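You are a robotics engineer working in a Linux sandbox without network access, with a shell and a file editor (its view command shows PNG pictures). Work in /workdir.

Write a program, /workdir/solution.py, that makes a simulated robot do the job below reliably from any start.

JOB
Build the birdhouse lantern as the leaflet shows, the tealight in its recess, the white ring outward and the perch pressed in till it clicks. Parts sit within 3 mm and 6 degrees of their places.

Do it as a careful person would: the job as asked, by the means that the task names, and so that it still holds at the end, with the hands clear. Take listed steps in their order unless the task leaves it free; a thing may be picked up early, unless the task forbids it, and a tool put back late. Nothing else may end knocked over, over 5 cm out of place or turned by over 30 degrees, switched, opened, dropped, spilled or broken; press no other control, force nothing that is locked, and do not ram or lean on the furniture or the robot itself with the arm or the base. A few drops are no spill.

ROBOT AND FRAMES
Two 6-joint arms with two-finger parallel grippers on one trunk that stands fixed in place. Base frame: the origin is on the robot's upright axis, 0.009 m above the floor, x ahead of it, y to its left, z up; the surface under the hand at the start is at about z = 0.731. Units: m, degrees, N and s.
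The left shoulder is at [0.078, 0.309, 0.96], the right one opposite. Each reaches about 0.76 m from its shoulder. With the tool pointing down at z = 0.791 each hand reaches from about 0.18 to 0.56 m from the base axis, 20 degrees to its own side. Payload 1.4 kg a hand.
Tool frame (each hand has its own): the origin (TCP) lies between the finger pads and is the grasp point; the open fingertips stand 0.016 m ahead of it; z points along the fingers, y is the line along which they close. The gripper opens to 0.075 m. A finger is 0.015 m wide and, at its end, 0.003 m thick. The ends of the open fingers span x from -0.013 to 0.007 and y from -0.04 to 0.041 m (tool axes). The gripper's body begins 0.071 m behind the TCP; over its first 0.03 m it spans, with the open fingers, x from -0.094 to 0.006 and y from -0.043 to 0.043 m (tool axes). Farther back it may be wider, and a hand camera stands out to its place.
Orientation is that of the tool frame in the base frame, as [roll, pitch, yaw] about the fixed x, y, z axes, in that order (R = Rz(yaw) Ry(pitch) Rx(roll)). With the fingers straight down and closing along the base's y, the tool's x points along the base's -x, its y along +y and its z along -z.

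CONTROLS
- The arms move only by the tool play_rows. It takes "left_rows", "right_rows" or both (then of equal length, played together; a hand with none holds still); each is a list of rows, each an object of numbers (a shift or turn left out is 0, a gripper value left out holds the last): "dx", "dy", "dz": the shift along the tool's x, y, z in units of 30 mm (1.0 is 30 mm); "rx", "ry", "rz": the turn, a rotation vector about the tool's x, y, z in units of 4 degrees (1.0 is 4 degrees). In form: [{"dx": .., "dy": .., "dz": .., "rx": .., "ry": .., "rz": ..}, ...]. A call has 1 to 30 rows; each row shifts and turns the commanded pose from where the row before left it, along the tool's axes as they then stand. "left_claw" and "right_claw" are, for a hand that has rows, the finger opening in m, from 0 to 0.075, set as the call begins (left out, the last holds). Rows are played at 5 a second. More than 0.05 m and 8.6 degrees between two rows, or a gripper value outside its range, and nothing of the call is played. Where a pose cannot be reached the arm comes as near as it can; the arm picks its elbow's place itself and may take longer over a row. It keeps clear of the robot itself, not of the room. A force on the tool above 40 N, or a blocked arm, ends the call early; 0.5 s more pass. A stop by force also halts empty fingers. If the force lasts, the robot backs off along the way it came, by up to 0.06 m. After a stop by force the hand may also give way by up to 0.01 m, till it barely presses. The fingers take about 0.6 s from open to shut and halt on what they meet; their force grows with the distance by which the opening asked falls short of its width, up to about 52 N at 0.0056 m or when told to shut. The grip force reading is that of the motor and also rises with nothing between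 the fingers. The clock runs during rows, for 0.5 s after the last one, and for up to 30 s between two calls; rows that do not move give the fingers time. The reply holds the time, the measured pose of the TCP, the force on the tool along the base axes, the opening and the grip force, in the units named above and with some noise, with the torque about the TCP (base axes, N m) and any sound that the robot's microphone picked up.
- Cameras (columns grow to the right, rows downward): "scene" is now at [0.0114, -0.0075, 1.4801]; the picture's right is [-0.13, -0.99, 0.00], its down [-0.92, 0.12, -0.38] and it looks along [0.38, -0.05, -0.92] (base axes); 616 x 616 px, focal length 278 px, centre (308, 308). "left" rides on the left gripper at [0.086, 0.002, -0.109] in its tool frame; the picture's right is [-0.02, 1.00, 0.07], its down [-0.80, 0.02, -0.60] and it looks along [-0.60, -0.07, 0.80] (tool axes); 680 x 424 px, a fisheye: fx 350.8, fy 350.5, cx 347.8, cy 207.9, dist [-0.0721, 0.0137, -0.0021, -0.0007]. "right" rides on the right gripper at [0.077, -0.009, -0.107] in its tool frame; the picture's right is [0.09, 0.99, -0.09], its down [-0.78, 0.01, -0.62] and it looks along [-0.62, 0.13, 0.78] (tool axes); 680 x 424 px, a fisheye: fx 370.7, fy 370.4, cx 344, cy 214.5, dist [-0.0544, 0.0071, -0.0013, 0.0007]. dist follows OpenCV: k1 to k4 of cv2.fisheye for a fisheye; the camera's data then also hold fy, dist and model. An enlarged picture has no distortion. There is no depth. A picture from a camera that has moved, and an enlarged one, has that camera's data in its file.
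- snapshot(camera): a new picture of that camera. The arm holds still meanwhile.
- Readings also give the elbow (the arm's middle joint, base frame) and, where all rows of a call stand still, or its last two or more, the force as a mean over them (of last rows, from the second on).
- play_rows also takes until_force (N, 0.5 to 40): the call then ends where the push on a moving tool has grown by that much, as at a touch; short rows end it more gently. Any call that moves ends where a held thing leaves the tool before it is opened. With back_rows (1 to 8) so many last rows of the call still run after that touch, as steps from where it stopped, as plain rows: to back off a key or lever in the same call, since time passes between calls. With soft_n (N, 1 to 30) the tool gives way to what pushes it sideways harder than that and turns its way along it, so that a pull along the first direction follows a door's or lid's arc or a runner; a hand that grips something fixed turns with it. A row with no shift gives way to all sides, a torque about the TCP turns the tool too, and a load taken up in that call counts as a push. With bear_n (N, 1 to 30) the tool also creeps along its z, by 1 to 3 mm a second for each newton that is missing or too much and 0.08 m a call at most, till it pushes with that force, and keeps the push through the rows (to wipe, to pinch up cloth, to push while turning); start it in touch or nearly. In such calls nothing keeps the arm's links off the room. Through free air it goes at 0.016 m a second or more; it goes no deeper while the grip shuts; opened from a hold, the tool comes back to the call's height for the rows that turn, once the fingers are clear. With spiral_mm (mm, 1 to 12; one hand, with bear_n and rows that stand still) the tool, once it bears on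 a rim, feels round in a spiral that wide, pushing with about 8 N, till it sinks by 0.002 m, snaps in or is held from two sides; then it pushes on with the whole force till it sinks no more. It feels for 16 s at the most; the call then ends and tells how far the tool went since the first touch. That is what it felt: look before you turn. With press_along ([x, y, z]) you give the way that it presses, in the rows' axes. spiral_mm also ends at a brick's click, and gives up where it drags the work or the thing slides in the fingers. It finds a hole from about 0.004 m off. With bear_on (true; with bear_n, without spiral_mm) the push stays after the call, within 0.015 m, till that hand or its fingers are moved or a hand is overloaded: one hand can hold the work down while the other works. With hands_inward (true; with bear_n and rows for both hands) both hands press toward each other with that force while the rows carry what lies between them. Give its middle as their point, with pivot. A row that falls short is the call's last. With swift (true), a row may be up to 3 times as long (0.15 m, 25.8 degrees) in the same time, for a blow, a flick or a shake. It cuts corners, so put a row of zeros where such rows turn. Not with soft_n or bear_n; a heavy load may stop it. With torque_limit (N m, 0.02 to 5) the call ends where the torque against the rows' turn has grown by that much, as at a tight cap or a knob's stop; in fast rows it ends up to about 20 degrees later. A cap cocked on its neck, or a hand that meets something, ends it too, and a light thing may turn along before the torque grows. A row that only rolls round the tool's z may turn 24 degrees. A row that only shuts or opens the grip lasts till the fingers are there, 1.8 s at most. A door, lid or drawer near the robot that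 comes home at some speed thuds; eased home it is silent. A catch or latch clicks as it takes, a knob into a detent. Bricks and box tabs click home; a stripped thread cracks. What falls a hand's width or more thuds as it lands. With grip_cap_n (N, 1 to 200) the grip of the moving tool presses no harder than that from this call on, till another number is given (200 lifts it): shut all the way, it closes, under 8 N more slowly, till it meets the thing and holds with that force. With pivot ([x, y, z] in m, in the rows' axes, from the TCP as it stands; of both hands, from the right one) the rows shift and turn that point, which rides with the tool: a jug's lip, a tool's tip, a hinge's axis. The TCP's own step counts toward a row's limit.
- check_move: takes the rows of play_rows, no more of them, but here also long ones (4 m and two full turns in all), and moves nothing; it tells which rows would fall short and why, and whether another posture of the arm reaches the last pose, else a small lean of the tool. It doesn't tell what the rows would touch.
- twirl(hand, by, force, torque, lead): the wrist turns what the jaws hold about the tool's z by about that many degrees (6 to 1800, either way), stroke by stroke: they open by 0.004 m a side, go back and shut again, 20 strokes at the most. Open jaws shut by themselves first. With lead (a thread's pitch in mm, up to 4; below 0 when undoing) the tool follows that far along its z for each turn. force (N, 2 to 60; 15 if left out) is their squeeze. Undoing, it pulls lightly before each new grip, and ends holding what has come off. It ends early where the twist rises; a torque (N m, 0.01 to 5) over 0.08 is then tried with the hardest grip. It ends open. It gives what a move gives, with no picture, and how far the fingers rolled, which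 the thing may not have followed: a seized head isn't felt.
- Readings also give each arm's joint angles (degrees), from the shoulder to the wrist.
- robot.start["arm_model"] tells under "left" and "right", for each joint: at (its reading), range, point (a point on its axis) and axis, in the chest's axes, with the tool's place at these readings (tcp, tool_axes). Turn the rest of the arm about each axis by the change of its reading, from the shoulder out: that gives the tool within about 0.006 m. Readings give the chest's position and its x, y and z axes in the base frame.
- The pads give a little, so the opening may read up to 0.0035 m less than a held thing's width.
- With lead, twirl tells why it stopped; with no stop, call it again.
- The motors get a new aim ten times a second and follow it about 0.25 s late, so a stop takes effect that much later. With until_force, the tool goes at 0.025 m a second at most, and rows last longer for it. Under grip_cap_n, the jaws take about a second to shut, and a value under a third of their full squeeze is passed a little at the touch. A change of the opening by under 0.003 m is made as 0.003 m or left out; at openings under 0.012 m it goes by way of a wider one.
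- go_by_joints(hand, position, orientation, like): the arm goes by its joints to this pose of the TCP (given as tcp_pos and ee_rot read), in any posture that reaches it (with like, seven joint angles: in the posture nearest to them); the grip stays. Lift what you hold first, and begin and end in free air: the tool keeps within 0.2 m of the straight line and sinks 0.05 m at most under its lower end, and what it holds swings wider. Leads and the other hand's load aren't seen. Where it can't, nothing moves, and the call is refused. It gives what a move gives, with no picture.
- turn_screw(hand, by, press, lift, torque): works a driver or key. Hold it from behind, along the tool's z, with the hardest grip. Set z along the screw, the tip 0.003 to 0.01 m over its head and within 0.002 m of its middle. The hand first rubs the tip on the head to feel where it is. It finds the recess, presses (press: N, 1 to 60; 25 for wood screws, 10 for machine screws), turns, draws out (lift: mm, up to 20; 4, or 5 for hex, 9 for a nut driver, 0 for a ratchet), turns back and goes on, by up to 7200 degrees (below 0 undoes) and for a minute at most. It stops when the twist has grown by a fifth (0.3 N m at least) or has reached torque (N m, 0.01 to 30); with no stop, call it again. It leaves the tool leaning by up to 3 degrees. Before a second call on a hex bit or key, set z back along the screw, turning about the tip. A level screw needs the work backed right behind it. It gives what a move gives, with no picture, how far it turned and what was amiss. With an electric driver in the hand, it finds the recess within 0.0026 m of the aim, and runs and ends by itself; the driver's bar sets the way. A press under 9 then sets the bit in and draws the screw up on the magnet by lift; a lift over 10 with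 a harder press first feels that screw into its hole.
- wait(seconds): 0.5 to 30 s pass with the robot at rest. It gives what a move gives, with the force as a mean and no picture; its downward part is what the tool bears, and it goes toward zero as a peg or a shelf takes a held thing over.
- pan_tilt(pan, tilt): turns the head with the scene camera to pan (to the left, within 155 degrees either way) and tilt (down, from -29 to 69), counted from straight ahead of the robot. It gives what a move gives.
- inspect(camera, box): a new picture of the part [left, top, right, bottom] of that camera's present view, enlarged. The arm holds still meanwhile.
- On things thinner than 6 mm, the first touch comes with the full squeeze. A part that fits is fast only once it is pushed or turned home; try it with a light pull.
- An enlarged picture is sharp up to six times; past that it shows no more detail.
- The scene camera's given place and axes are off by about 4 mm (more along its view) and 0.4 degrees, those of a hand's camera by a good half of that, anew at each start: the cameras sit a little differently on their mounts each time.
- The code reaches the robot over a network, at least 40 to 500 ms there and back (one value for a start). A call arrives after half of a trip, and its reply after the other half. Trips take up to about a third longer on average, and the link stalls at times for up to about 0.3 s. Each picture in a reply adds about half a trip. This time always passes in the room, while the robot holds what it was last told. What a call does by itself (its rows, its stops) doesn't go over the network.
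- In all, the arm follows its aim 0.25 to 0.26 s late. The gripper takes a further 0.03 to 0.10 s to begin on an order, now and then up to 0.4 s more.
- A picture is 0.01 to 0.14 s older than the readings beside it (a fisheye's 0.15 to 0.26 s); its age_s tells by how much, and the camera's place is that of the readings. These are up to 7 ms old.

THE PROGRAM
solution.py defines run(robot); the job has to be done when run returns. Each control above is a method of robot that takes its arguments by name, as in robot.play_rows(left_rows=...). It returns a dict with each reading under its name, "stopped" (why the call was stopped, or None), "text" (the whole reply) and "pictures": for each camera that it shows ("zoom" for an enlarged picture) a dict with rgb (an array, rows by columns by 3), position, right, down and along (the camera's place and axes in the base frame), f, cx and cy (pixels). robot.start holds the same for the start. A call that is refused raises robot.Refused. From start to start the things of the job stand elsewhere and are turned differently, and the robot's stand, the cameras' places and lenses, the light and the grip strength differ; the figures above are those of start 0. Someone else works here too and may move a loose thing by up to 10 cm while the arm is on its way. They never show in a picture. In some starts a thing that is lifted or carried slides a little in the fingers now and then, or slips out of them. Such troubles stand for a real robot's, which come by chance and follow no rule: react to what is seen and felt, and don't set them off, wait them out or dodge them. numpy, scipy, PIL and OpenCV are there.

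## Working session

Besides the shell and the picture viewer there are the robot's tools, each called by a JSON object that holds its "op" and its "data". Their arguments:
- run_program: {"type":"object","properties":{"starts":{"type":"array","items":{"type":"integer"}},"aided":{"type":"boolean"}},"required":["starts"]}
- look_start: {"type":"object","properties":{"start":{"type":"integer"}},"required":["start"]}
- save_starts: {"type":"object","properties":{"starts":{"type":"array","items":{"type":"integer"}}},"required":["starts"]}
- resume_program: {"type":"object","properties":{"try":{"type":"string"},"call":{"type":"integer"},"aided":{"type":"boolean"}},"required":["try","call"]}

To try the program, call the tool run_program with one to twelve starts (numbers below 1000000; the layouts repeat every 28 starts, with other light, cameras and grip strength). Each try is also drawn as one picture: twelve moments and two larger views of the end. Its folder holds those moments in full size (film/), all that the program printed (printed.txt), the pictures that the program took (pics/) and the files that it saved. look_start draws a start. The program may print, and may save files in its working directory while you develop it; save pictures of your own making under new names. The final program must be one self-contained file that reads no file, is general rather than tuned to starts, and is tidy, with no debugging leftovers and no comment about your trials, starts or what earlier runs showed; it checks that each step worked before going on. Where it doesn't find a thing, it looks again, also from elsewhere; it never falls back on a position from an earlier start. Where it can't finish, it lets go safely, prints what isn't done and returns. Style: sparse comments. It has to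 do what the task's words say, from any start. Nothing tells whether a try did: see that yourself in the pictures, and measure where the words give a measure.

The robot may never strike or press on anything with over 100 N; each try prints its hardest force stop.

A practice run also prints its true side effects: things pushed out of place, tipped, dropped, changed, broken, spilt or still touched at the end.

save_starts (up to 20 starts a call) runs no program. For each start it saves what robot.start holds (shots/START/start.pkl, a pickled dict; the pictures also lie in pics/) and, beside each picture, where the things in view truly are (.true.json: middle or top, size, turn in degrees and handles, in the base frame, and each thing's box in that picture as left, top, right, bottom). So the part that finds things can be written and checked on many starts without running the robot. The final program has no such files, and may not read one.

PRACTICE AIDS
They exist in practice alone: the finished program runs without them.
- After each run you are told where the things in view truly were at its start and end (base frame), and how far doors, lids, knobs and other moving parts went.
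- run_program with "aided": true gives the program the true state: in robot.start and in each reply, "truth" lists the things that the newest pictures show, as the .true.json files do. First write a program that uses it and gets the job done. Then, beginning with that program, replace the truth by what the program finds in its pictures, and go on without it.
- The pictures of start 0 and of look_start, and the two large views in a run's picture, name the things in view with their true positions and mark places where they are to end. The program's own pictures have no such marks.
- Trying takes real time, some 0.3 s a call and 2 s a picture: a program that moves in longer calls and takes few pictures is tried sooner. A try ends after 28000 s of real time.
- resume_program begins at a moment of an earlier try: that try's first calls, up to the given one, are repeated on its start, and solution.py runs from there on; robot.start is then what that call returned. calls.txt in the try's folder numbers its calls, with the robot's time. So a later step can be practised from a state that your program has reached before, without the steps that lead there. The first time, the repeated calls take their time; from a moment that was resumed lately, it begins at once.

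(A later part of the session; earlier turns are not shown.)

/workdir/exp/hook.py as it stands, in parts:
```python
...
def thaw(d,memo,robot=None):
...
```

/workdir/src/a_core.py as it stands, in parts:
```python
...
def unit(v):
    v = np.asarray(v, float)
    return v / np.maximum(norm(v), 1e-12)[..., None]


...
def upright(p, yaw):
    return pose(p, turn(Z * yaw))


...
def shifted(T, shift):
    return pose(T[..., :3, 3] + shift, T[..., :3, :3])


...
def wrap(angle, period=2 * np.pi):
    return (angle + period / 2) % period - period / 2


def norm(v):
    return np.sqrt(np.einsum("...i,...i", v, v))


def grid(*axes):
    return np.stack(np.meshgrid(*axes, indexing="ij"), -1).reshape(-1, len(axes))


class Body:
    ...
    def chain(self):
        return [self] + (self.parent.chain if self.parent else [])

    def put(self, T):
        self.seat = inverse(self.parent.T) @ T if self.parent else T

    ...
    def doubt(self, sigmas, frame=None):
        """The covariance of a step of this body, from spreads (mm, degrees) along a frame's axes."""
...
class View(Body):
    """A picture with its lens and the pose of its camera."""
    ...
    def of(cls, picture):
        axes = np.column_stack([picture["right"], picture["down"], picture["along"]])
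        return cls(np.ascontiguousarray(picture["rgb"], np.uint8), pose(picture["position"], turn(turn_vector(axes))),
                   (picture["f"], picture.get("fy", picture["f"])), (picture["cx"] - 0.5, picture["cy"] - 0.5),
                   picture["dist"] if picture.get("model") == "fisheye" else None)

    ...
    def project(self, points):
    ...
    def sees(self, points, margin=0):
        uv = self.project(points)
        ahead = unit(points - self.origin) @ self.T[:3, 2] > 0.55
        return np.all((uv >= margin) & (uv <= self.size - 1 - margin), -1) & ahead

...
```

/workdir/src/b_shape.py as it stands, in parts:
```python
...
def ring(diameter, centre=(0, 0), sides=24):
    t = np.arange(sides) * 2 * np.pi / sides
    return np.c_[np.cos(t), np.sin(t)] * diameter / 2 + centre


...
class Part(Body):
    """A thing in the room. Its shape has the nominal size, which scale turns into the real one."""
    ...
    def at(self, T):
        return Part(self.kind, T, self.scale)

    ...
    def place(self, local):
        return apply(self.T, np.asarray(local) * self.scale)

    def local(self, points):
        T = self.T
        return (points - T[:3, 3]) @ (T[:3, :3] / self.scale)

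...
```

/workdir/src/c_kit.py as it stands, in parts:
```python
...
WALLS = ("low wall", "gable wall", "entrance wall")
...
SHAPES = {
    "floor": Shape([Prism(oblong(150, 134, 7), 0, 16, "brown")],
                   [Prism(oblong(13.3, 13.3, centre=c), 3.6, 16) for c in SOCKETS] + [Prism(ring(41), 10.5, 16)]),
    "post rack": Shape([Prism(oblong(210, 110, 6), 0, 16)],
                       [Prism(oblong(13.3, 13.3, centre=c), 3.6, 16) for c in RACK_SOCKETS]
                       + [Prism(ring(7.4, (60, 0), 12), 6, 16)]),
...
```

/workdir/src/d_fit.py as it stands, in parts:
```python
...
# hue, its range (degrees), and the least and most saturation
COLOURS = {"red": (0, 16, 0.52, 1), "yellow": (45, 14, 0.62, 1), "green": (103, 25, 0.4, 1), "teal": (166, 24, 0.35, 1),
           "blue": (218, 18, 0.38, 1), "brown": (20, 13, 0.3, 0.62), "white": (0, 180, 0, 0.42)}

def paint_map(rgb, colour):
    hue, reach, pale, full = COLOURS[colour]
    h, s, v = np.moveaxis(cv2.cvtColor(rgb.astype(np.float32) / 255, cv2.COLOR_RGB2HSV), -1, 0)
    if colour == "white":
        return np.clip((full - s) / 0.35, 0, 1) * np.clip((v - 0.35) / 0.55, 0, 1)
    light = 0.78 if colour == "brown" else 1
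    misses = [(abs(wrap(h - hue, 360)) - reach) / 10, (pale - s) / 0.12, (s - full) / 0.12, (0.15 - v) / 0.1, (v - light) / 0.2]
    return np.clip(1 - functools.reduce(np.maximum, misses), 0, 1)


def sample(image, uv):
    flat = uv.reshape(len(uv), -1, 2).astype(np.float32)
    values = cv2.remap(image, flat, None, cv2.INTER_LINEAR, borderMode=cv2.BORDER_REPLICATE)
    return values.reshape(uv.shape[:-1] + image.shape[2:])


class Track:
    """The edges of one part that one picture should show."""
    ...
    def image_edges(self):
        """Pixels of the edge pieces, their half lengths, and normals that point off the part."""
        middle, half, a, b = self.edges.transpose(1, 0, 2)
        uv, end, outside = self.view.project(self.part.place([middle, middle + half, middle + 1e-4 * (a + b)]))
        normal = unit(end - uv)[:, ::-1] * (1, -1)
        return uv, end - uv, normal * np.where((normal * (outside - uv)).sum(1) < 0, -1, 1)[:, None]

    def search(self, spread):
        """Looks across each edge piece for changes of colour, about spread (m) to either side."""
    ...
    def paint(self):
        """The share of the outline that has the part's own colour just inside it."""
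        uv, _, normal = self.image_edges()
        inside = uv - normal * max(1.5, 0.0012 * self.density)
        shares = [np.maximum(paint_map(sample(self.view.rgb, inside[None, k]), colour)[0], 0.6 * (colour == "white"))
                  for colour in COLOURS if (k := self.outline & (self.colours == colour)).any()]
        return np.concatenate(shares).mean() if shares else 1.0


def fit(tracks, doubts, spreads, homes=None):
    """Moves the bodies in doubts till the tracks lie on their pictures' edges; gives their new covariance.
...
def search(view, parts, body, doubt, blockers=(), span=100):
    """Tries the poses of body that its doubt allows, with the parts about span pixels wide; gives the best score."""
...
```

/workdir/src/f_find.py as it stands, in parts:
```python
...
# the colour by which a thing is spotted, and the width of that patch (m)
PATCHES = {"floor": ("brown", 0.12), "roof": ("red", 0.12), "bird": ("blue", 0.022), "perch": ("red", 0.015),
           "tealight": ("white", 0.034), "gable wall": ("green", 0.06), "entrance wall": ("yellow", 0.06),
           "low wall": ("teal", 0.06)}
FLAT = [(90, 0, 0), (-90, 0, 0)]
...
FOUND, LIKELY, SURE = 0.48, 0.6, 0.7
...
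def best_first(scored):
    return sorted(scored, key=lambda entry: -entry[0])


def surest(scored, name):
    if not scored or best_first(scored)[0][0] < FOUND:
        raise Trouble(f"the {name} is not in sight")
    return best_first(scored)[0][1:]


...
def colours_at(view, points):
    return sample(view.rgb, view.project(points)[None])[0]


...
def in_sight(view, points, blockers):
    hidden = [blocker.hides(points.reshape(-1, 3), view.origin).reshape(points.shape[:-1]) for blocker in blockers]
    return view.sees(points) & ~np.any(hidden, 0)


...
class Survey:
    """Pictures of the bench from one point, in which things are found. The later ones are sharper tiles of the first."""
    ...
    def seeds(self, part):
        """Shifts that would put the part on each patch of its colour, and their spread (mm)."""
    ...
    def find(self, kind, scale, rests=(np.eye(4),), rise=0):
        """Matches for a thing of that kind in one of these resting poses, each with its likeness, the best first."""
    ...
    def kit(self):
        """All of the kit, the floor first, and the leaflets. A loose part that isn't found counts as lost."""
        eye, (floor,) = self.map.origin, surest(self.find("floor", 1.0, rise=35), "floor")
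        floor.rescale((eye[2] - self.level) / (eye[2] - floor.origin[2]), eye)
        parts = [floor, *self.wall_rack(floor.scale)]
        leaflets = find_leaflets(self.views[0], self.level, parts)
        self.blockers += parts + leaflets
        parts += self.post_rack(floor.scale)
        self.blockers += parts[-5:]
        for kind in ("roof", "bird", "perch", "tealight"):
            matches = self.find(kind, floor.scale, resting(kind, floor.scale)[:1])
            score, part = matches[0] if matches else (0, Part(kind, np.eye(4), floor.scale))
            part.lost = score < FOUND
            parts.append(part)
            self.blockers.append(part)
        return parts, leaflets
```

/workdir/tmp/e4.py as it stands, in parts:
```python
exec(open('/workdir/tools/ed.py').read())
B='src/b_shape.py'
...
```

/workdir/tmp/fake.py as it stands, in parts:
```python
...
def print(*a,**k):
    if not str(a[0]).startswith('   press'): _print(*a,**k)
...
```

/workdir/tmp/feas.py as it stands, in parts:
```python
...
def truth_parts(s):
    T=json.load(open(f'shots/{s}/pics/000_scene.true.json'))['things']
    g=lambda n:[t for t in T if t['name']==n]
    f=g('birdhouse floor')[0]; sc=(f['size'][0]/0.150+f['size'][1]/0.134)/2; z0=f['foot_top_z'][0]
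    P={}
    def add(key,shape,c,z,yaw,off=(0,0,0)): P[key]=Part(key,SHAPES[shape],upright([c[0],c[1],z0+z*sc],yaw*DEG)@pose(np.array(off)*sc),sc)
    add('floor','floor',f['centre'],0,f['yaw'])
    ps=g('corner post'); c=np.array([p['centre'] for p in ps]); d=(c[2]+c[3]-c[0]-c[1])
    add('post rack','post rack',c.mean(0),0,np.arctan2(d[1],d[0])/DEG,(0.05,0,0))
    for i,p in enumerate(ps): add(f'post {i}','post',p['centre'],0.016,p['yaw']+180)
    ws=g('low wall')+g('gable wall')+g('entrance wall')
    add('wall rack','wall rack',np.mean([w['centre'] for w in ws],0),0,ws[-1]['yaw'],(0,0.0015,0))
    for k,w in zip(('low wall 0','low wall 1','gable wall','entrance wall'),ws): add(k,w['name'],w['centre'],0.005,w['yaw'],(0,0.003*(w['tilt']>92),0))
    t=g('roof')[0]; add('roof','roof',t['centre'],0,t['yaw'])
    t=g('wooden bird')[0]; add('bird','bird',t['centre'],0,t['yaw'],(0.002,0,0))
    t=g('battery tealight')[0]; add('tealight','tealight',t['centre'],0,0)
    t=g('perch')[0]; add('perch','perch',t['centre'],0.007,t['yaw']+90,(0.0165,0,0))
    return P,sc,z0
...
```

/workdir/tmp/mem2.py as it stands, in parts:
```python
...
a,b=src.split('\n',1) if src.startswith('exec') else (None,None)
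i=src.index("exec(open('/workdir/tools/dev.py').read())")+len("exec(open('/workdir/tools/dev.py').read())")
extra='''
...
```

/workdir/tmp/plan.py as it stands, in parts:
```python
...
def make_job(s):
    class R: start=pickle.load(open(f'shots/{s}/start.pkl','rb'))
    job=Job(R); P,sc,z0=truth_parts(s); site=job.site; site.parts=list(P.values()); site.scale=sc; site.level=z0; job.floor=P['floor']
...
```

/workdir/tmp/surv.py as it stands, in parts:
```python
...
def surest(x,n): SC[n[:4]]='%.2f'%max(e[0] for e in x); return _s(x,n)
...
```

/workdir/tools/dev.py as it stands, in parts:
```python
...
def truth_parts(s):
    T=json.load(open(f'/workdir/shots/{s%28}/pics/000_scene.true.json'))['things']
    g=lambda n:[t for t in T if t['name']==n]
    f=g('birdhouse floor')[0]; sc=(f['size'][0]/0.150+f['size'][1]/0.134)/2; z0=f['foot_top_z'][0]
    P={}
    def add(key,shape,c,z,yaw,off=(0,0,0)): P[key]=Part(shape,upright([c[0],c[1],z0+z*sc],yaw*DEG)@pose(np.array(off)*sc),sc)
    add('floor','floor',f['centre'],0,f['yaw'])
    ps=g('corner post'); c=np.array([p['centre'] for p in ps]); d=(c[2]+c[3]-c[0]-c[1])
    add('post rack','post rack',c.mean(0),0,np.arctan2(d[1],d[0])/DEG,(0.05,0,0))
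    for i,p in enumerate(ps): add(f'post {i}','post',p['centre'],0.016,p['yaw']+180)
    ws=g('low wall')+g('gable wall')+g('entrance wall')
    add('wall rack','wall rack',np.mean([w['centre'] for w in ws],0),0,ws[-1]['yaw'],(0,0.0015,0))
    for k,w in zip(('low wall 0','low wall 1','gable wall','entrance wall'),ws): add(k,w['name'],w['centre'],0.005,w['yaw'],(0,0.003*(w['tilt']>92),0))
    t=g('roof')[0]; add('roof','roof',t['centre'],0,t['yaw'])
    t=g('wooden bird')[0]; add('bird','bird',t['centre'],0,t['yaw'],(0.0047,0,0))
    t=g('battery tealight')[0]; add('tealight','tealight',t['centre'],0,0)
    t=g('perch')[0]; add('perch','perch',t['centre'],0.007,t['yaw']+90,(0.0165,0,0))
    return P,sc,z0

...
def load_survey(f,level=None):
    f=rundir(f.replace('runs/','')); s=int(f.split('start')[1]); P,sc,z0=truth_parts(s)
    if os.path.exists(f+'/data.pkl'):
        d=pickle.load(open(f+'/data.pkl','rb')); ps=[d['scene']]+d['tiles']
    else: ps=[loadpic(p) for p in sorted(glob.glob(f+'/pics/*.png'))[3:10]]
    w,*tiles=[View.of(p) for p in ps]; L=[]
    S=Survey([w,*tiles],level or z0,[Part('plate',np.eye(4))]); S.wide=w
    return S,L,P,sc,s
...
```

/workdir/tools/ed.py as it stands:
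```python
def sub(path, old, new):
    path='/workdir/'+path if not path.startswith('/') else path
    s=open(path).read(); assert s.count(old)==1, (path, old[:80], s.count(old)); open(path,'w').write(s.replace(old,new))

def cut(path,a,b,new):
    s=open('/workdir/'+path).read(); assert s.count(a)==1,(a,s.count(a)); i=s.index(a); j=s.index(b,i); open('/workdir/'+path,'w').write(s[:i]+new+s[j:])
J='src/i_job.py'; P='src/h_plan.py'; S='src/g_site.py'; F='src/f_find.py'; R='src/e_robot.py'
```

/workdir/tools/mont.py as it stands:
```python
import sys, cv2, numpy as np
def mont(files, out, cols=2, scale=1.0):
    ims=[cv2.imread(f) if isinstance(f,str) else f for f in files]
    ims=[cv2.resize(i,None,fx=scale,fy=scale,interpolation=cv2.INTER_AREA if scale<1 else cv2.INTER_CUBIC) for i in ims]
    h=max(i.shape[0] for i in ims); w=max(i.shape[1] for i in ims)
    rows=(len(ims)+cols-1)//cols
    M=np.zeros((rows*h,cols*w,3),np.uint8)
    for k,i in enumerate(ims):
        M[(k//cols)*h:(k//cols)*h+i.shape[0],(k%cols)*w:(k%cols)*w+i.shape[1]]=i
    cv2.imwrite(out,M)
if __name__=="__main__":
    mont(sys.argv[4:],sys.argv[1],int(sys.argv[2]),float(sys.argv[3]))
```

View /workdir/tmp/a.png

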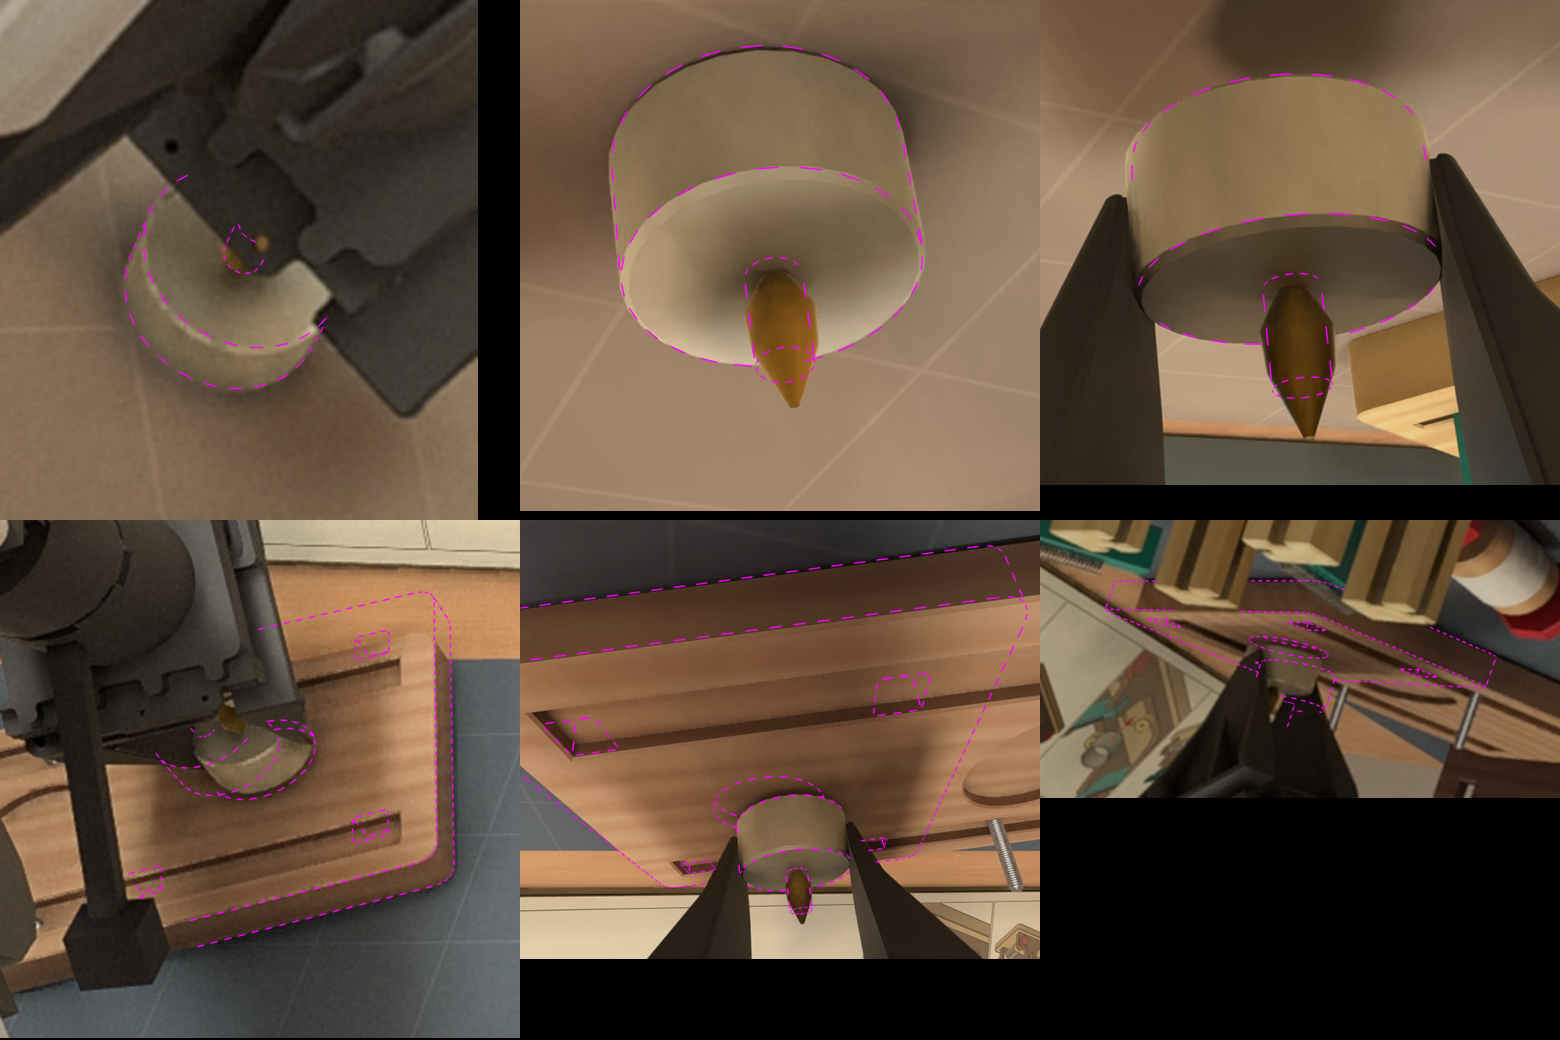

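```bash
cd /workdir && cat > tmp/s35.py <<'E'
exec(open('/workdir/tools/dev.py').read())
S,L,P,sc,s=load_survey(sys.argv[1])
for q,p in S.find('floor',1.0,rise=35): print('%.2f'%q,(p.middle*1000).round())
print(S.seeds(Part('floor',upright(Z*S.level,0)))[0].round(3)[:,:2].tolist(),P['floor'].origin)
c=colours_at(S.map,P['floor'].place(grid((-60,60),(-20,0,20),[16])/1000)); print(cv2.cvtColor(np.float32(c[None])/255,cv2.COLOR_RGB2HSV)[0])
a=cv2.resize(S.map.rgb[:,:,::-1],None,fx=.62,fy=.62,interpolation=cv2.INTER_AREA); b=np.uint8(255*paint_map(a[:,:,::-1].copy(),'brown'))
mont([a,cv2.cvtColor(b,cv2.COLOR_GRAY2BGR)],'tmp/a.png',2)
try: S.kit()
except Trouble as e: print(e)
E
python3 tmp/s35.py 047_start35
```

```text
0.43 [595.   4. 626.]
0.39 [535.   1. 727.]
0.28 [572.   1. 659.]
0.26 [573.  -5. 658.]
0.18 [459. 290. 652.]
0.08 [265. 235. 753.]
0.00 [201. 389. 721.]
0.00 [193. 390. 716.]
[[0.289, -0.555], [0.205, 0.408], [0.506, 0.268], [0.681, -0.553], [0.453, -0.313], [0.642, -0.065], [0.619, 0.031], [0.797, 0.401], [0.261, 0.226], [0.482, -0.187], [0.656, -0.436], [0.335, 0.056], [0.712, -0.298], [0.354, -0.114]] [ 0.494 -0.001  0.738]
[[22.8169  0.4641  0.6   ]
 [20.5714  0.473   0.5804]
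 [22.2857  0.4636  0.5922]
 [22.0588  0.4331  0.6157]
 [21.9047  0.4315  0.5725]
 [21.7391  0.4631  0.5843]]
the floor is not in sight
```

View /workdir/tmp/a.png

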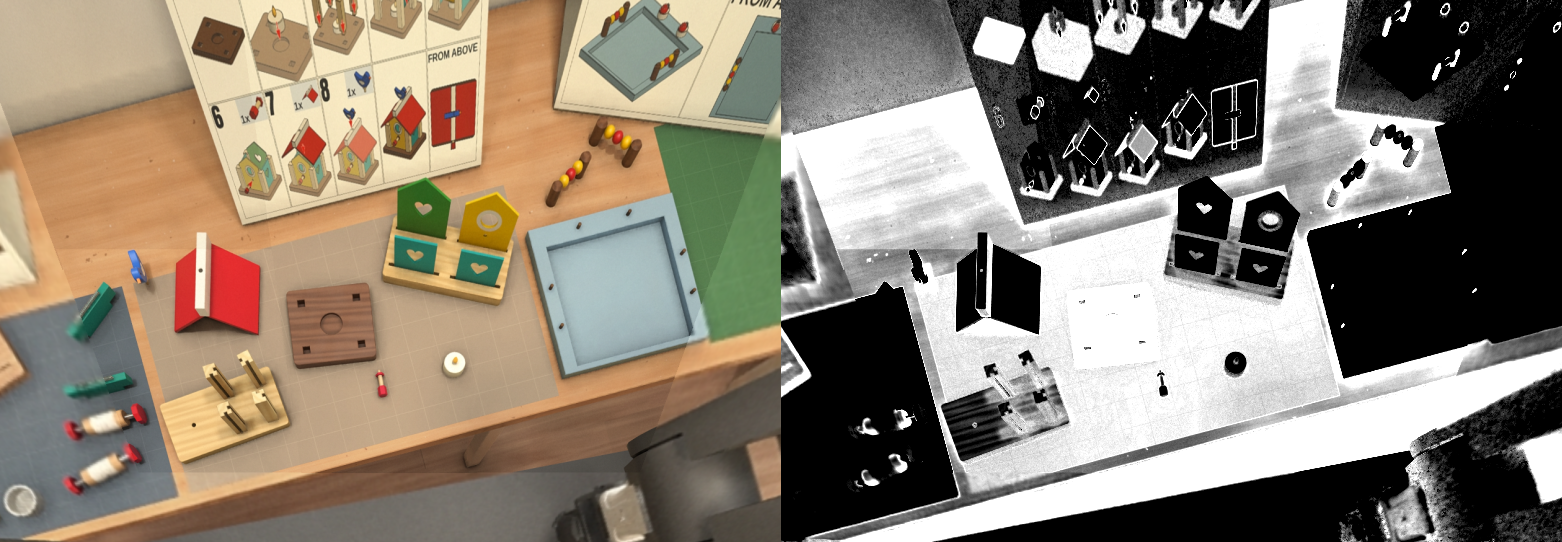

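{"op": "save_starts", "data": {"starts": [100,101,102,103,104,105,106,107,108,109,110,111,112,113,114,115,116,117,118,119]}}

```text
shots/100: start.pkl, pics/000_scene.true.json, pics/000_right.true.json, pics/000_left.true.json
shots/101: start.pkl, pics/000_scene.true.json, pics/000_right.true.json, pics/000_left.true.json
shots/102: start.pkl, pics/000_scene.true.json, pics/000_right.true.json, pics/000_left.true.json
shots/103: start.pkl, pics/000_scene.true.json, pics/000_right.true.json, pics/000_left.true.json
shots/104: start.pkl, pics/000_scene.true.json, pics/000_right.true.json, pics/000_left.true.json
shots/105: start.pkl, pics/000_scene.true.json, pics/000_right.true.json, pics/000_left.true.json
shots/106: start.pkl, pics/000_scene.true.json, pics/000_right.true.json, pics/000_left.true.json
shots/107: start.pkl, pics/000_scene.true.json, pics/000_right.true.json, pics/000_left.true.json
shots/108: start.pkl, pics/000_scene.true.json, pics/000_right.true.json, pics/000_left.true.json
shots/109: start.pkl, pics/000_scene.true.json, pics/000_right.true.json, pics/000_left.true.json
shots/110: start.pkl, pics/000_scene.true.json, pics/000_right.true.json, pics/000_left.true.json
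shots/111: start.pkl, pics/000_scene.true.json, pics/000_right.true.json, pics/000_left.true.json
shots/112: start.pkl, pics/000_scene.true.json, pics/000_right.true.json, pics/000_left.true.json
shots/113: start.pkl, pics/000_scene.true.json, pics/000_right.true.json, pics/000_left.true.json
shots/114: start.pkl, pics/000_scene.true.json, pics/000_right.true.json, pics/000_left.true.json
shots/115: start.pkl, pics/000_scene.true.json, pics/000_right.true.json, pics/000_left.true.json
shots/116: start.pkl, pics/000_scene.true.json, pics/000_right.true.json, pics/000_left.true.json
shots/117: start.pkl, pics/000_scene.true.json, pics/000_right.true.json, pics/000_left.true.json
shots/118: start.pkl, pics/000_scene.true.json, pics/000_right.true.json, pics/000_left.true.json
shots/119: start.pkl, pics/000_scene.true.json, pics/000_right.true.json, pics/000_left.true.json
```

{"op": "save_starts", "data": {"starts": [120,121,122,123,124,125,126,127,128,129,130,131,132,133,134,135,136,137,138,139]}}

```text
shots/120: start.pkl, pics/000_scene.true.json, pics/000_right.true.json, pics/000_left.true.json
shots/121: start.pkl, pics/000_scene.true.json, pics/000_right.true.json, pics/000_left.true.json
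shots/122: start.pkl, pics/000_scene.true.json, pics/000_right.true.json, pics/000_left.true.json
shots/123: start.pkl, pics/000_scene.true.json, pics/000_right.true.json, pics/000_left.true.json
shots/124: start.pkl, pics/000_scene.true.json, pics/000_right.true.json, pics/000_left.true.json
shots/125: start.pkl, pics/000_scene.true.json, pics/000_right.true.json, pics/000_left.true.json
shots/126: start.pkl, pics/000_scene.true.json, pics/000_right.true.json, pics/000_left.true.json
shots/127: start.pkl, pics/000_scene.true.json, pics/000_right.true.json, pics/000_left.true.json
shots/128: start.pkl, pics/000_scene.true.json, pics/000_right.true.json, pics/000_left.true.json
shots/129: start.pkl, pics/000_scene.true.json, pics/000_right.true.json, pics/000_left.true.json
shots/130: start.pkl, pics/000_scene.true.json, pics/000_right.true.json, pics/000_left.true.json
shots/131: start.pkl, pics/000_scene.true.json, pics/000_right.true.json, pics/000_left.true.json
shots/132: start.pkl, pics/000_scene.true.json, pics/000_right.true.json, pics/000_left.true.json
shots/133: start.pkl, pics/000_scene.true.json, pics/000_right.true.json, pics/000_left.true.json
shots/134: start.pkl, pics/000_scene.true.json, pics/000_right.true.json, pics/000_left.true.json
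shots/135: start.pkl, pics/000_scene.true.json, pics/000_right.true.json, pics/000_left.true.json
shots/136: start.pkl, pics/000_scene.true.json, pics/000_right.true.json, pics/000_left.true.json
shots/137: start.pkl, pics/000_scene.true.json, pics/000_right.true.json, pics/000_left.true.json
shots/138: start.pkl, pics/000_scene.true.json, pics/000_right.true.json, pics/000_left.true.json
shots/139: start.pkl, pics/000_scene.true.json, pics/000_right.true.json, pics/000_left.true.json
```

{"op": "save_starts", "data": {"starts": [140,141,142,143,144,145,146,147,148,149,150,151,152,153,154,155,156,157,158,159]}}

```text
shots/140: start.pkl, pics/000_scene.true.json, pics/000_right.true.json, pics/000_left.true.json
shots/141: start.pkl, pics/000_scene.true.json, pics/000_right.true.json, pics/000_left.true.json
shots/142: start.pkl, pics/000_scene.true.json, pics/000_right.true.json, pics/000_left.true.json
shots/143: start.pkl, pics/000_scene.true.json, pics/000_right.true.json, pics/000_left.true.json
shots/144: start.pkl, pics/000_scene.true.json, pics/000_right.true.json, pics/000_left.true.json
shots/145: start.pkl, pics/000_scene.true.json, pics/000_right.true.json, pics/000_left.true.json
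shots/146: start.pkl, pics/000_scene.true.json, pics/000_right.true.json, pics/000_left.true.json
shots/147: start.pkl, pics/000_scene.true.json, pics/000_right.true.json, pics/000_left.true.json
shots/148: start.pkl, pics/000_scene.true.json, pics/000_right.true.json, pics/000_left.true.json
shots/149: start.pkl, pics/000_scene.true.json, pics/000_right.true.json, pics/000_left.true.json
shots/150: start.pkl, pics/000_scene.true.json, pics/000_right.true.json, pics/000_left.true.json
shots/151: start.pkl, pics/000_scene.true.json, pics/000_right.true.json, pics/000_left.true.json
shots/152: start.pkl, pics/000_scene.true.json, pics/000_right.true.json, pics/000_left.true.json
shots/153: start.pkl, pics/000_scene.true.json, pics/000_right.true.json, pics/000_left.true.json
shots/154: start.pkl, pics/000_scene.true.json, pics/000_right.true.json, pics/000_left.true.json
shots/155: start.pkl, pics/000_scene.true.json, pics/000_right.true.json, pics/000_left.true.json
shots/156: start.pkl, pics/000_scene.true.json, pics/000_right.true.json, pics/000_left.true.json
shots/157: start.pkl, pics/000_scene.true.json, pics/000_right.true.json, pics/000_left.true.json
shots/158: start.pkl, pics/000_scene.true.json, pics/000_right.true.json, pics/000_left.true.json
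shots/159: start.pkl, pics/000_scene.true.json, pics/000_right.true.json, pics/000_left.true.json
```

{"op": "save_starts", "data": {"starts": [160,161,162,163,164,165,166,167,168,169,170,171,172,173,174,175,176,177,178,179]}}

```text
shots/160: start.pkl, pics/000_scene.true.json, pics/000_right.true.json, pics/000_left.true.json
shots/161: start.pkl, pics/000_scene.true.json, pics/000_right.true.json, pics/000_left.true.json
shots/162: start.pkl, pics/000_scene.true.json, pics/000_right.true.json, pics/000_left.true.json
shots/163: start.pkl, pics/000_scene.true.json, pics/000_right.true.json, pics/000_left.true.json
shots/164: start.pkl, pics/000_scene.true.json, pics/000_right.true.json, pics/000_left.true.json
shots/165: start.pkl, pics/000_scene.true.json, pics/000_right.true.json, pics/000_left.true.json
shots/166: start.pkl, pics/000_scene.true.json, pics/000_right.true.json, pics/000_left.true.json
shots/167: start.pkl, pics/000_scene.true.json, pics/000_right.true.json, pics/000_left.true.json
shots/168: start.pkl, pics/000_scene.true.json, pics/000_right.true.json, pics/000_left.true.json
shots/169: start.pkl, pics/000_scene.true.json, pics/000_right.true.json, pics/000_left.true.json
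shots/170: start.pkl, pics/000_scene.true.json, pics/000_right.true.json, pics/000_left.true.json
shots/171: start.pkl, pics/000_scene.true.json, pics/000_right.true.json, pics/000_left.true.json
shots/172: start.pkl, pics/000_scene.true.json, pics/000_right.true.json, pics/000_left.true.json
shots/173: start.pkl, pics/000_scene.true.json, pics/000_right.true.json, pics/000_left.true.json
shots/174: start.pkl, pics/000_scene.true.json, pics/000_right.true.json, pics/000_left.true.json
shots/175: start.pkl, pics/000_scene.true.json, pics/000_right.true.json, pics/000_left.true.json
shots/176: start.pkl, pics/000_scene.true.json, pics/000_right.true.json, pics/000_left.true.json
shots/177: start.pkl, pics/000_scene.true.json, pics/000_right.true.json, pics/000_left.true.json
shots/178: start.pkl, pics/000_scene.true.json, pics/000_right.true.json, pics/000_left.true.json
shots/179: start.pkl, pics/000_scene.true.json, pics/000_right.true.json, pics/000_left.true.json
```

```bash
cd /workdir && cat > tmp/col.py <<'E'
exec(open('/workdir/tools/dev.py').read())
out=[]
for s in [*range(28),*range(100,180)][int(sys.argv[1])::2]:
    st=pickle.load(open(f'shots/{s}/start.pkl','rb')); P,sc,z0=truth_parts(s)
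    dz=0
    for t in json.load(open(f'shots/{s}/pics/000_scene.true.json'))['things']:
        if t['name']=='birdhouse floor': dz=t['foot_top_z'][0]-z0
    for p in P.values(): p.put(shifted(p.T,Z*dz))
    for cam,pic in st['pictures'].items():
        v=View.of(pic)
        for k,p in P.items():
            if p.kind not in PATCHES and p.kind!='floor' or not v.sees(p.middle,10): continue
            q=p.at(p.T); o=[x for x in P.values() if x is not p]; sg=3 if cam=='scene' else 6
            search(v,[q],q,q.doubt([sg,sg,sg,0,0,1]),[q]); t=Track(v,q,[q,*o])
            if len(t.edges)<10: continue
            fit([t],{q:q.doubt([2,2,2,1,1,2])},(2,1.2,.7))
            uv,_,n=t.image_edges(); col=p.shape.solids[2 if p.kind=='perch' else 0].colour; kk=t.outline&(t.colours==col)
            if t.support<.6 or kk.sum()<5: continue
            c=sample(v.rgb,(uv-n*max(1.6,.003*t.density))[None,kk]); hsv=cv2.cvtColor(np.float32(np.median(c,1)[None])/255,cv2.COLOR_RGB2HSV)[0,0]
            out.append((s,cam,p.kind,t.paint(),wrap(hsv[0]-COLOURS[col][0],360)+COLOURS[col][0],hsv[1],hsv[2],t.support))
pickle.dump(out,open('tmp/col%s.pkl'%sys.argv[1],'wb'))
E
python3 tmp/col.py 0 & python3 tmp/col.py 1; wait; python3 - <<'E'
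import pickle,numpy as np
np.set_printoptions(precision=2,suppress=True,linewidth=200)
o=pickle.load(open('/workdir/tmp/col0.pkl','rb'))+pickle.load(open('/workdir/tmp/col1.pkl','rb'))
for kind in sorted({e[2] for e in o}):
  for sc in (1,0):
    e=[x for x in o if x[2]==kind and (x[1]=='scene')==sc]; a=np.array([x[3:7] for x in e])
    if len(a): print(kind[:6],'s' if sc else 'h',len(a),*[n+str(np.percentile(a[:,i],[0,4,50,96,100][:3 if i in(0,3) else 5]).round(2 if i!=1 else 0)) for i,n in enumerate('PHSV')],[x[0] for x in sorted(e,key=lambda x:x[3])[:3]])
E
```

```text
bird s 104 P[0.   0.31 0.67] H[209. 211. 221. 234. 374.] S[0.17 0.28 0.43 0.53 0.58] V[0.3  0.51 0.65] [147, 155, 102]
bird h 146 P[0.   0.   0.53] H[ 49. 200. 220. 372. 395.] S[0.03 0.18 0.43 0.61 0.67] V[0.24 0.45 0.64] [11, 13, 123]
entran s 83 P[0.06 0.2  0.96] H[17. 31. 43. 50. 53.] S[0.09 0.2  0.8  0.91 0.95] V[0.21 0.24 0.71] [148, 161, 158]
entran h 113 P[0.   0.1  0.77] H[14. 34. 42. 51. 82.] S[0.1  0.36 0.76 0.91 0.97] V[0.17 0.5  0.71] [127, 110, 15]
floor s 108 P[0.18 0.52 0.95] H[13. 17. 24. 36. 40.] S[0.3  0.34 0.45 0.56 0.63] V[0.34 0.37 0.55] [139, 131, 134]
floor h 181 P[0.15 0.42 0.95] H[ 14.  16.  27.  38. 121.] S[0.19 0.28 0.45 0.56 0.66] V[0.25 0.27 0.52] [141, 120, 109]
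gable  s 87 P[0.   0.   0.86] H[ -7.  40.  87. 100. 101.] S[0.15 0.2  0.58 0.72 0.77] V[0.2  0.23 0.39] [24, 148, 164]
gable  h 98 P[0.   0.   0.72] H[ 38.  45.  91. 109. 144.] S[0.14 0.26 0.54 0.66 0.71] V[0.24 0.32 0.43] [110, 156, 166]
low wa s 197 P[0.   0.03 0.47] H[  0.  45. 144. 168. 199.] S[0.05 0.13 0.37 0.5  0.55] V[0.22 0.26 0.41] [132, 166, 7]
low wa h 269 P[0.   0.   0.49] H[ -7.  41. 147. 169. 234.] S[0.06 0.22 0.41 0.62 0.8 ] V[0.29 0.35 0.48] [2, 110, 114]
perch s 108 P[0.31 0.42 0.54] H[-3.  1. 11. 19. 23.] S[0.32 0.45 0.6  0.71 0.74] V[0.33 0.5  0.66] [100, 128, 139]
perch h 157 P[0.   0.33 0.83] H[-8.  1. 10. 22. 50.] S[0.08 0.51 0.68 0.8  0.86] V[0.42 0.51 0.64] [110, 158, 144]
roof s 103 P[0.37 0.52 0.88] H[-10.  -8.   6.  16.  32.] S[0.26 0.49 0.75 0.88 0.92] V[0.29 0.43 0.75] [175, 15, 14]
roof h 163 P[0.36 0.55 0.83] H[-23.  -7.   7.  17. 140.] S[0.03 0.5  0.7  0.86 0.94] V[0.44 0.49 0.74] [109, 127, 155]
tealig s 108 P[0.6  0.64 0.83] H[-100.    5.   47.   66.  136.] S[0.01 0.01 0.08 0.26 0.37] V[0.38 0.81 0.97] [118, 102, 22]
tealig h 125 P[0.6  0.61 0.76] H[-12.  17.  42. 142. 180.] S[0.   0.01 0.16 0.38 0.45] V[0.43 0.65 0.89] [11, 169, 18]
```

```bash
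cd /workdir && cat > tmp/col2.py <<'E'
exec(open('/workdir/tools/dev.py').read())
out=[]
for d in sorted(glob.glob('runs/03[5-9]*')+glob.glob('runs/04*'))[int(sys.argv[1])::2]:
    fs=sorted(glob.glob(d+'/look*.pkl'))
    if len(fs)<70: continue
    for f in fs[::4]:
        try:
            job,(views,parts,unsure,*more)=thaw(pickle.load(open(f,'rb')),{}); s=job.site
            for v in views:
                for p in parts:
                    if p.kind not in PATCHES and p.kind!='floor': continue
                    g={'floor':grid((-66,-33,33,66),(-58,-25,0,25,58),[16.3]),'roof':[(x,y,59.2-.7*abs(x)) for x in(-60,-30,30,60) for y in(-40,0,40)],'bird':[(x,y,z) for x,z in((11,36),(13,28),(8,20),(-21,31),(3,33)) for y in(-6.7,6.7)],'perch':[(x,8*np.cos(a),8*np.sin(a)) for x in(-35,-30) for a in range(6)],'tealight':np.r_[np.c_[ring(26,sides=6),[19]*6],np.c_[ring(39,sides=6),[9]*6]]}.get(p.kind,grid((-24,24),(-2.4,2.4),(20,35,60,70)))
                    pts=p.place(np.array(g)/1000); pts=pts[in_sight(v,pts,[*s.things,*s.arms])]
                    if len(pts)<4 or p.kind in WALLS+('bird',) and abs(unit(p.local(v.origin))[1])<.35: continue
                    c=np.median(colours_at(v,pts),0); out.append((d[5:],v.chain[-1].hand if v.parent else 'scene',p.kind,*c))
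        except Exception as e: pass
pickle.dump(out,open('tmp/col%s.pkl'%sys.argv[1],'wb'))
E
python3 tmp/col2.py 0 & python3 tmp/col2.py 1; wait; cat > tmp/col3.py <<'E'
exec(open('/workdir/tools/dev.py').read())
o=pickle.load(open('/workdir/tmp/col0.pkl','rb'))+pickle.load(open('/workdir/tmp/col1.pkl','rb'))
for kind in sorted({e[2] for e in o}):
    e=[x for x in o if x[2]==kind]; c=np.array([x[3:] for x in e]); col=SHAPES[kind].solids[2 if kind=='perch' else 0].colour
    a=np.c_[paint_map(c[None],col)[0],cv2.cvtColor(np.float32(c[None])/255,cv2.COLOR_RGB2HSV)[0]]; a[:,1]=wrap(a[:,1]-COLOURS[col][0],360)+COLOURS[col][0]
    print(kind[:6],len(a),len({x[0] for x in e}),*[n+str(np.percentile(a[:,i],[1,5,50,95,99]).round(2 if i!=1 else 0)) for i,n in enumerate('PHSV')])
E
python3 tmp/col3.py
```

```text
bird 24 13 P[0.48 0.61 1.   1.   1.  ] H[216. 217. 220. 225. 226.] S[0.32 0.33 0.52 0.59 0.62] V[0.28 0.31 0.41 0.68 0.7 ]
entran 187 23 P[0.98 1.   1.   1.   1.  ] H[31. 36. 42. 50. 52.] S[0.66 0.75 0.87 0.96 0.98] V[0.36 0.41 0.62 0.82 0.87]
floor 1058 24 P[0.84 1.   1.   1.   1.  ] H[15. 17. 24. 30. 32.] S[0.32 0.37 0.47 0.57 0.61] V[0.27 0.33 0.46 0.6  0.66]
gable  101 22 P[0. 0. 1. 1. 1.] H[ 55.  66.  96. 106. 107.] S[0.46 0.5  0.59 0.69 0.75] V[0.1  0.19 0.34 0.45 0.48]
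low wa 519 24 P[0. 0. 1. 1. 1.] H[ 80. 118. 158. 170. 178.] S[0.21 0.29 0.51 0.65 0.67] V[0.18 0.22 0.32 0.45 0.51]
perch 146 23 P[0. 0. 1. 1. 1.] H[-7. -2. 12. 37. 41.] S[0.29 0.35 0.7  0.89 0.92] V[0.14 0.2  0.54 0.79 0.86]
roof 136 19 P[0.31 0.84 1.   1.   1.  ] H[-9. -7.  5. 16. 19.] S[0.44 0.54 0.74 0.86 0.95] V[0.49 0.61 0.8  0.96 0.99]
tealig 759 24 P[0.   0.   0.61 1.   1.  ] H[  0.  18.  39.  68. 113.] S[0.01 0.05 0.17 0.37 0.48] V[0.3  0.39 0.86 1.   1.  ]
```

```bash
cd /workdir && python3 - <<'E'
exec(open('tools/ed.py').read())
D='src/d_fit.py'
cut(D,'COLOURS = {','def paint_map','''COLOURS = {"red": (2, 16, 0.52, 1), "yellow": (44, 14, 0.62, 1), "green": (94, 28, 0.4, 1), "teal": (158, 32, 0.3, 1),
           "blue": (220, 18, 0.34, 1), "brown": (24, 16, 0.28, 0.66), "white": (0, 180, 0, 0.48)}


''')
sub(D,'''    light = 0.78 if colour == "brown" else 1
''','')
sub(D,', (0.15 - v) / 0.1, (v - light) / 0.2]',', (0.15 - v) / 0.1]')
sub(D,'(full - s) / 0.35','(full - s) / 0.42')
sub(D,'0.6 * (colour == "white")','0.75 * (colour == "white")')
sub(F,'''PATCHES = {"floor": ("brown", 0.12), "roof": ("red", 0.12), "bird": ("blue", 0.022), "perch": ("red", 0.015),
           "tealight": ("white", 0.034), "gable wall": ("green", 0.06), "entrance wall": ("yellow", 0.06),
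           "low wall": ("teal", 0.06)}''','''PATCHES = {"roof": ("red", 0.12), "bird": ("blue", 0.022), "perch": ("red", 0.015), "tealight": ("white", 0.034),
           "gable wall": ("green", 0.06), "entrance wall": ("yellow", 0.06), "low wall": ("teal", 0.06)}''')
sub(F,'''def surest(scored, name):
    if not scored or best_first(scored)[0][0] < FOUND:''','''def surest(scored, name, least=FOUND):
    if not scored or best_first(scored)[0][0] < least:''')
sub(F,'rise=35), "floor")','rise=35), "floor", LIKELY)')
E
cat > tmp/seed.py <<'E'
exec(open('/workdir/tools/dev.py').read())
from collections import defaultdict
R=defaultdict(list)
for s in [*range(28),*range(100,180)]:
    st=pickle.load(open(f'shots/{s}/start.pkl','rb')); P,sc,z0=truth_parts(s); v=View.of(st['pictures']['scene']); S=Survey([v,v],z0,[Part('plate',np.eye(4))])
    for k in ('roof','bird','perch','tealight','gable wall'):
        sh,sp=S.seeds(P[k]); d=norm(sh)*1000<2.2*sp
        R[k].append((int(d.argmax()) if d.any() else 999,s))
for k,r in R.items(): print(k,sorted(r)[-9:])
E
python3 tmp/seed.py & python3 tmp/surv.py 047_start{35,36,39,40,41,42,54} 042_start17; wait
```

```text
roof [(3, 107), (999, 15), (999, 105), (999, 127), (999, 130), (999, 155), (999, 158), (999, 174), (999, 175)]
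bird [(0, 179), (1, 122), (1, 132), (1, 165), (999, 7), (999, 119), (999, 145), (999, 147), (999, 175)]
perch [(999, 137), (999, 143), (999, 149), (999, 153), (999, 156), (999, 158), (999, 159), (999, 161), (999, 170)]
tealight [(37, 111), (46, 116), (55, 158), (58, 16), (58, 150), (76, 161), (80, 128), (81, 124), (101, 112)]
gable wall [(999, 140), (999, 145), (999, 151), (999, 155), (999, 160), (999, 166), (999, 167), (999, 169), (999, 175)]Traceback (most recent call last):
  File "/workdir/tmp/surv.py", line 7, in <module>
    t=time.time(); S,L,P,sc,s=load_survey(f); w=S.wide; ps,L=S.kit(); bad=[]
                                                             ~~~~~^^
  File "/workdir/src/f_find.py", line 333, in kit
    eye, (floor,) = self.map.origin, surest(self.find("floor", 1.0, rise=35), "floor", LIKELY)
                                     ~~~~~~^^^^^^^^^^^^^^^^^^^^^^^^^^^^^^^^^^^^^^^^^^^^^^^^^^^
TypeError: surest() takes 2 positional arguments but 3 were given
```

```bash
cd /workdir && sed -i 's/def surest(x,n): \(.*\)_s(x,n)/def surest(x,n,*a): \1_s(x,n,*a)/' tmp/surv.py && cat >> tmp/seed.py <<'E'
ims=[]
for k,r in R.items():
    for n,s in [e for e in sorted(r) if e[0]>40][-24:]:
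        st=pickle.load(open(f'shots/{s}/start.pkl','rb')); P,sc,z0=truth_parts(s); v=View.of(st['pictures']['scene']); u,w=v.project(P[k].middle).astype(int); h=40 if k=='roof' else 25
        im=cv2.resize(v.rgb[w-h:w+h,u-h:u+h,::-1],(110,110),interpolation=cv2.INTER_CUBIC); cv2.putText(im,str(s),(2,12),0,.4,(255,0,255)); ims.append(im)
mont(ims,'tmp/a.png',12)
E
python3 tmp/seed.py >/dev/null & python3 tmp/surv.py 047_start{35,36,39,40,41,42,54} 042_start17; wait; python3 tmp/seed.py > /dev/null
```

```text
35 0.998 fl98 ga50/24 wa92 po78 ro92/26 bi71/12 pe87/36 te76/26 3 45s
36 0.992 fl99 ga44/22 wa87 po82 ro91/24 bi81/00 pe92/19 te85/36 2 41s
39 0.993 fl98 ga44/21 wa92 po80 ro93/36 bi70/34 pe95/40 te75/21 3 45s
40 0.993 fl99 ga50/24 wa82 po85 ro96/30 bi73 pe94/40 te83/39 3 51s
41 0.994 fl97 ga67/23 wa84 po89 ro90/30 bi81 pe90/37 te80/29 2 40s
42 0.996 fl98 ga52/30 wa92 po75 ro90/26 bi74 pe90/42 te85/37 3 51s
54 0.999 fl98 ga42/21 wa86 po84 ro94/22 bi97/00 pe90/36 te80/34 3 52s
17 0.992 fl97 ga61/18 wa83 po81 ro95/09 bi89/08 pe90/29 te77/21 2 42s
```

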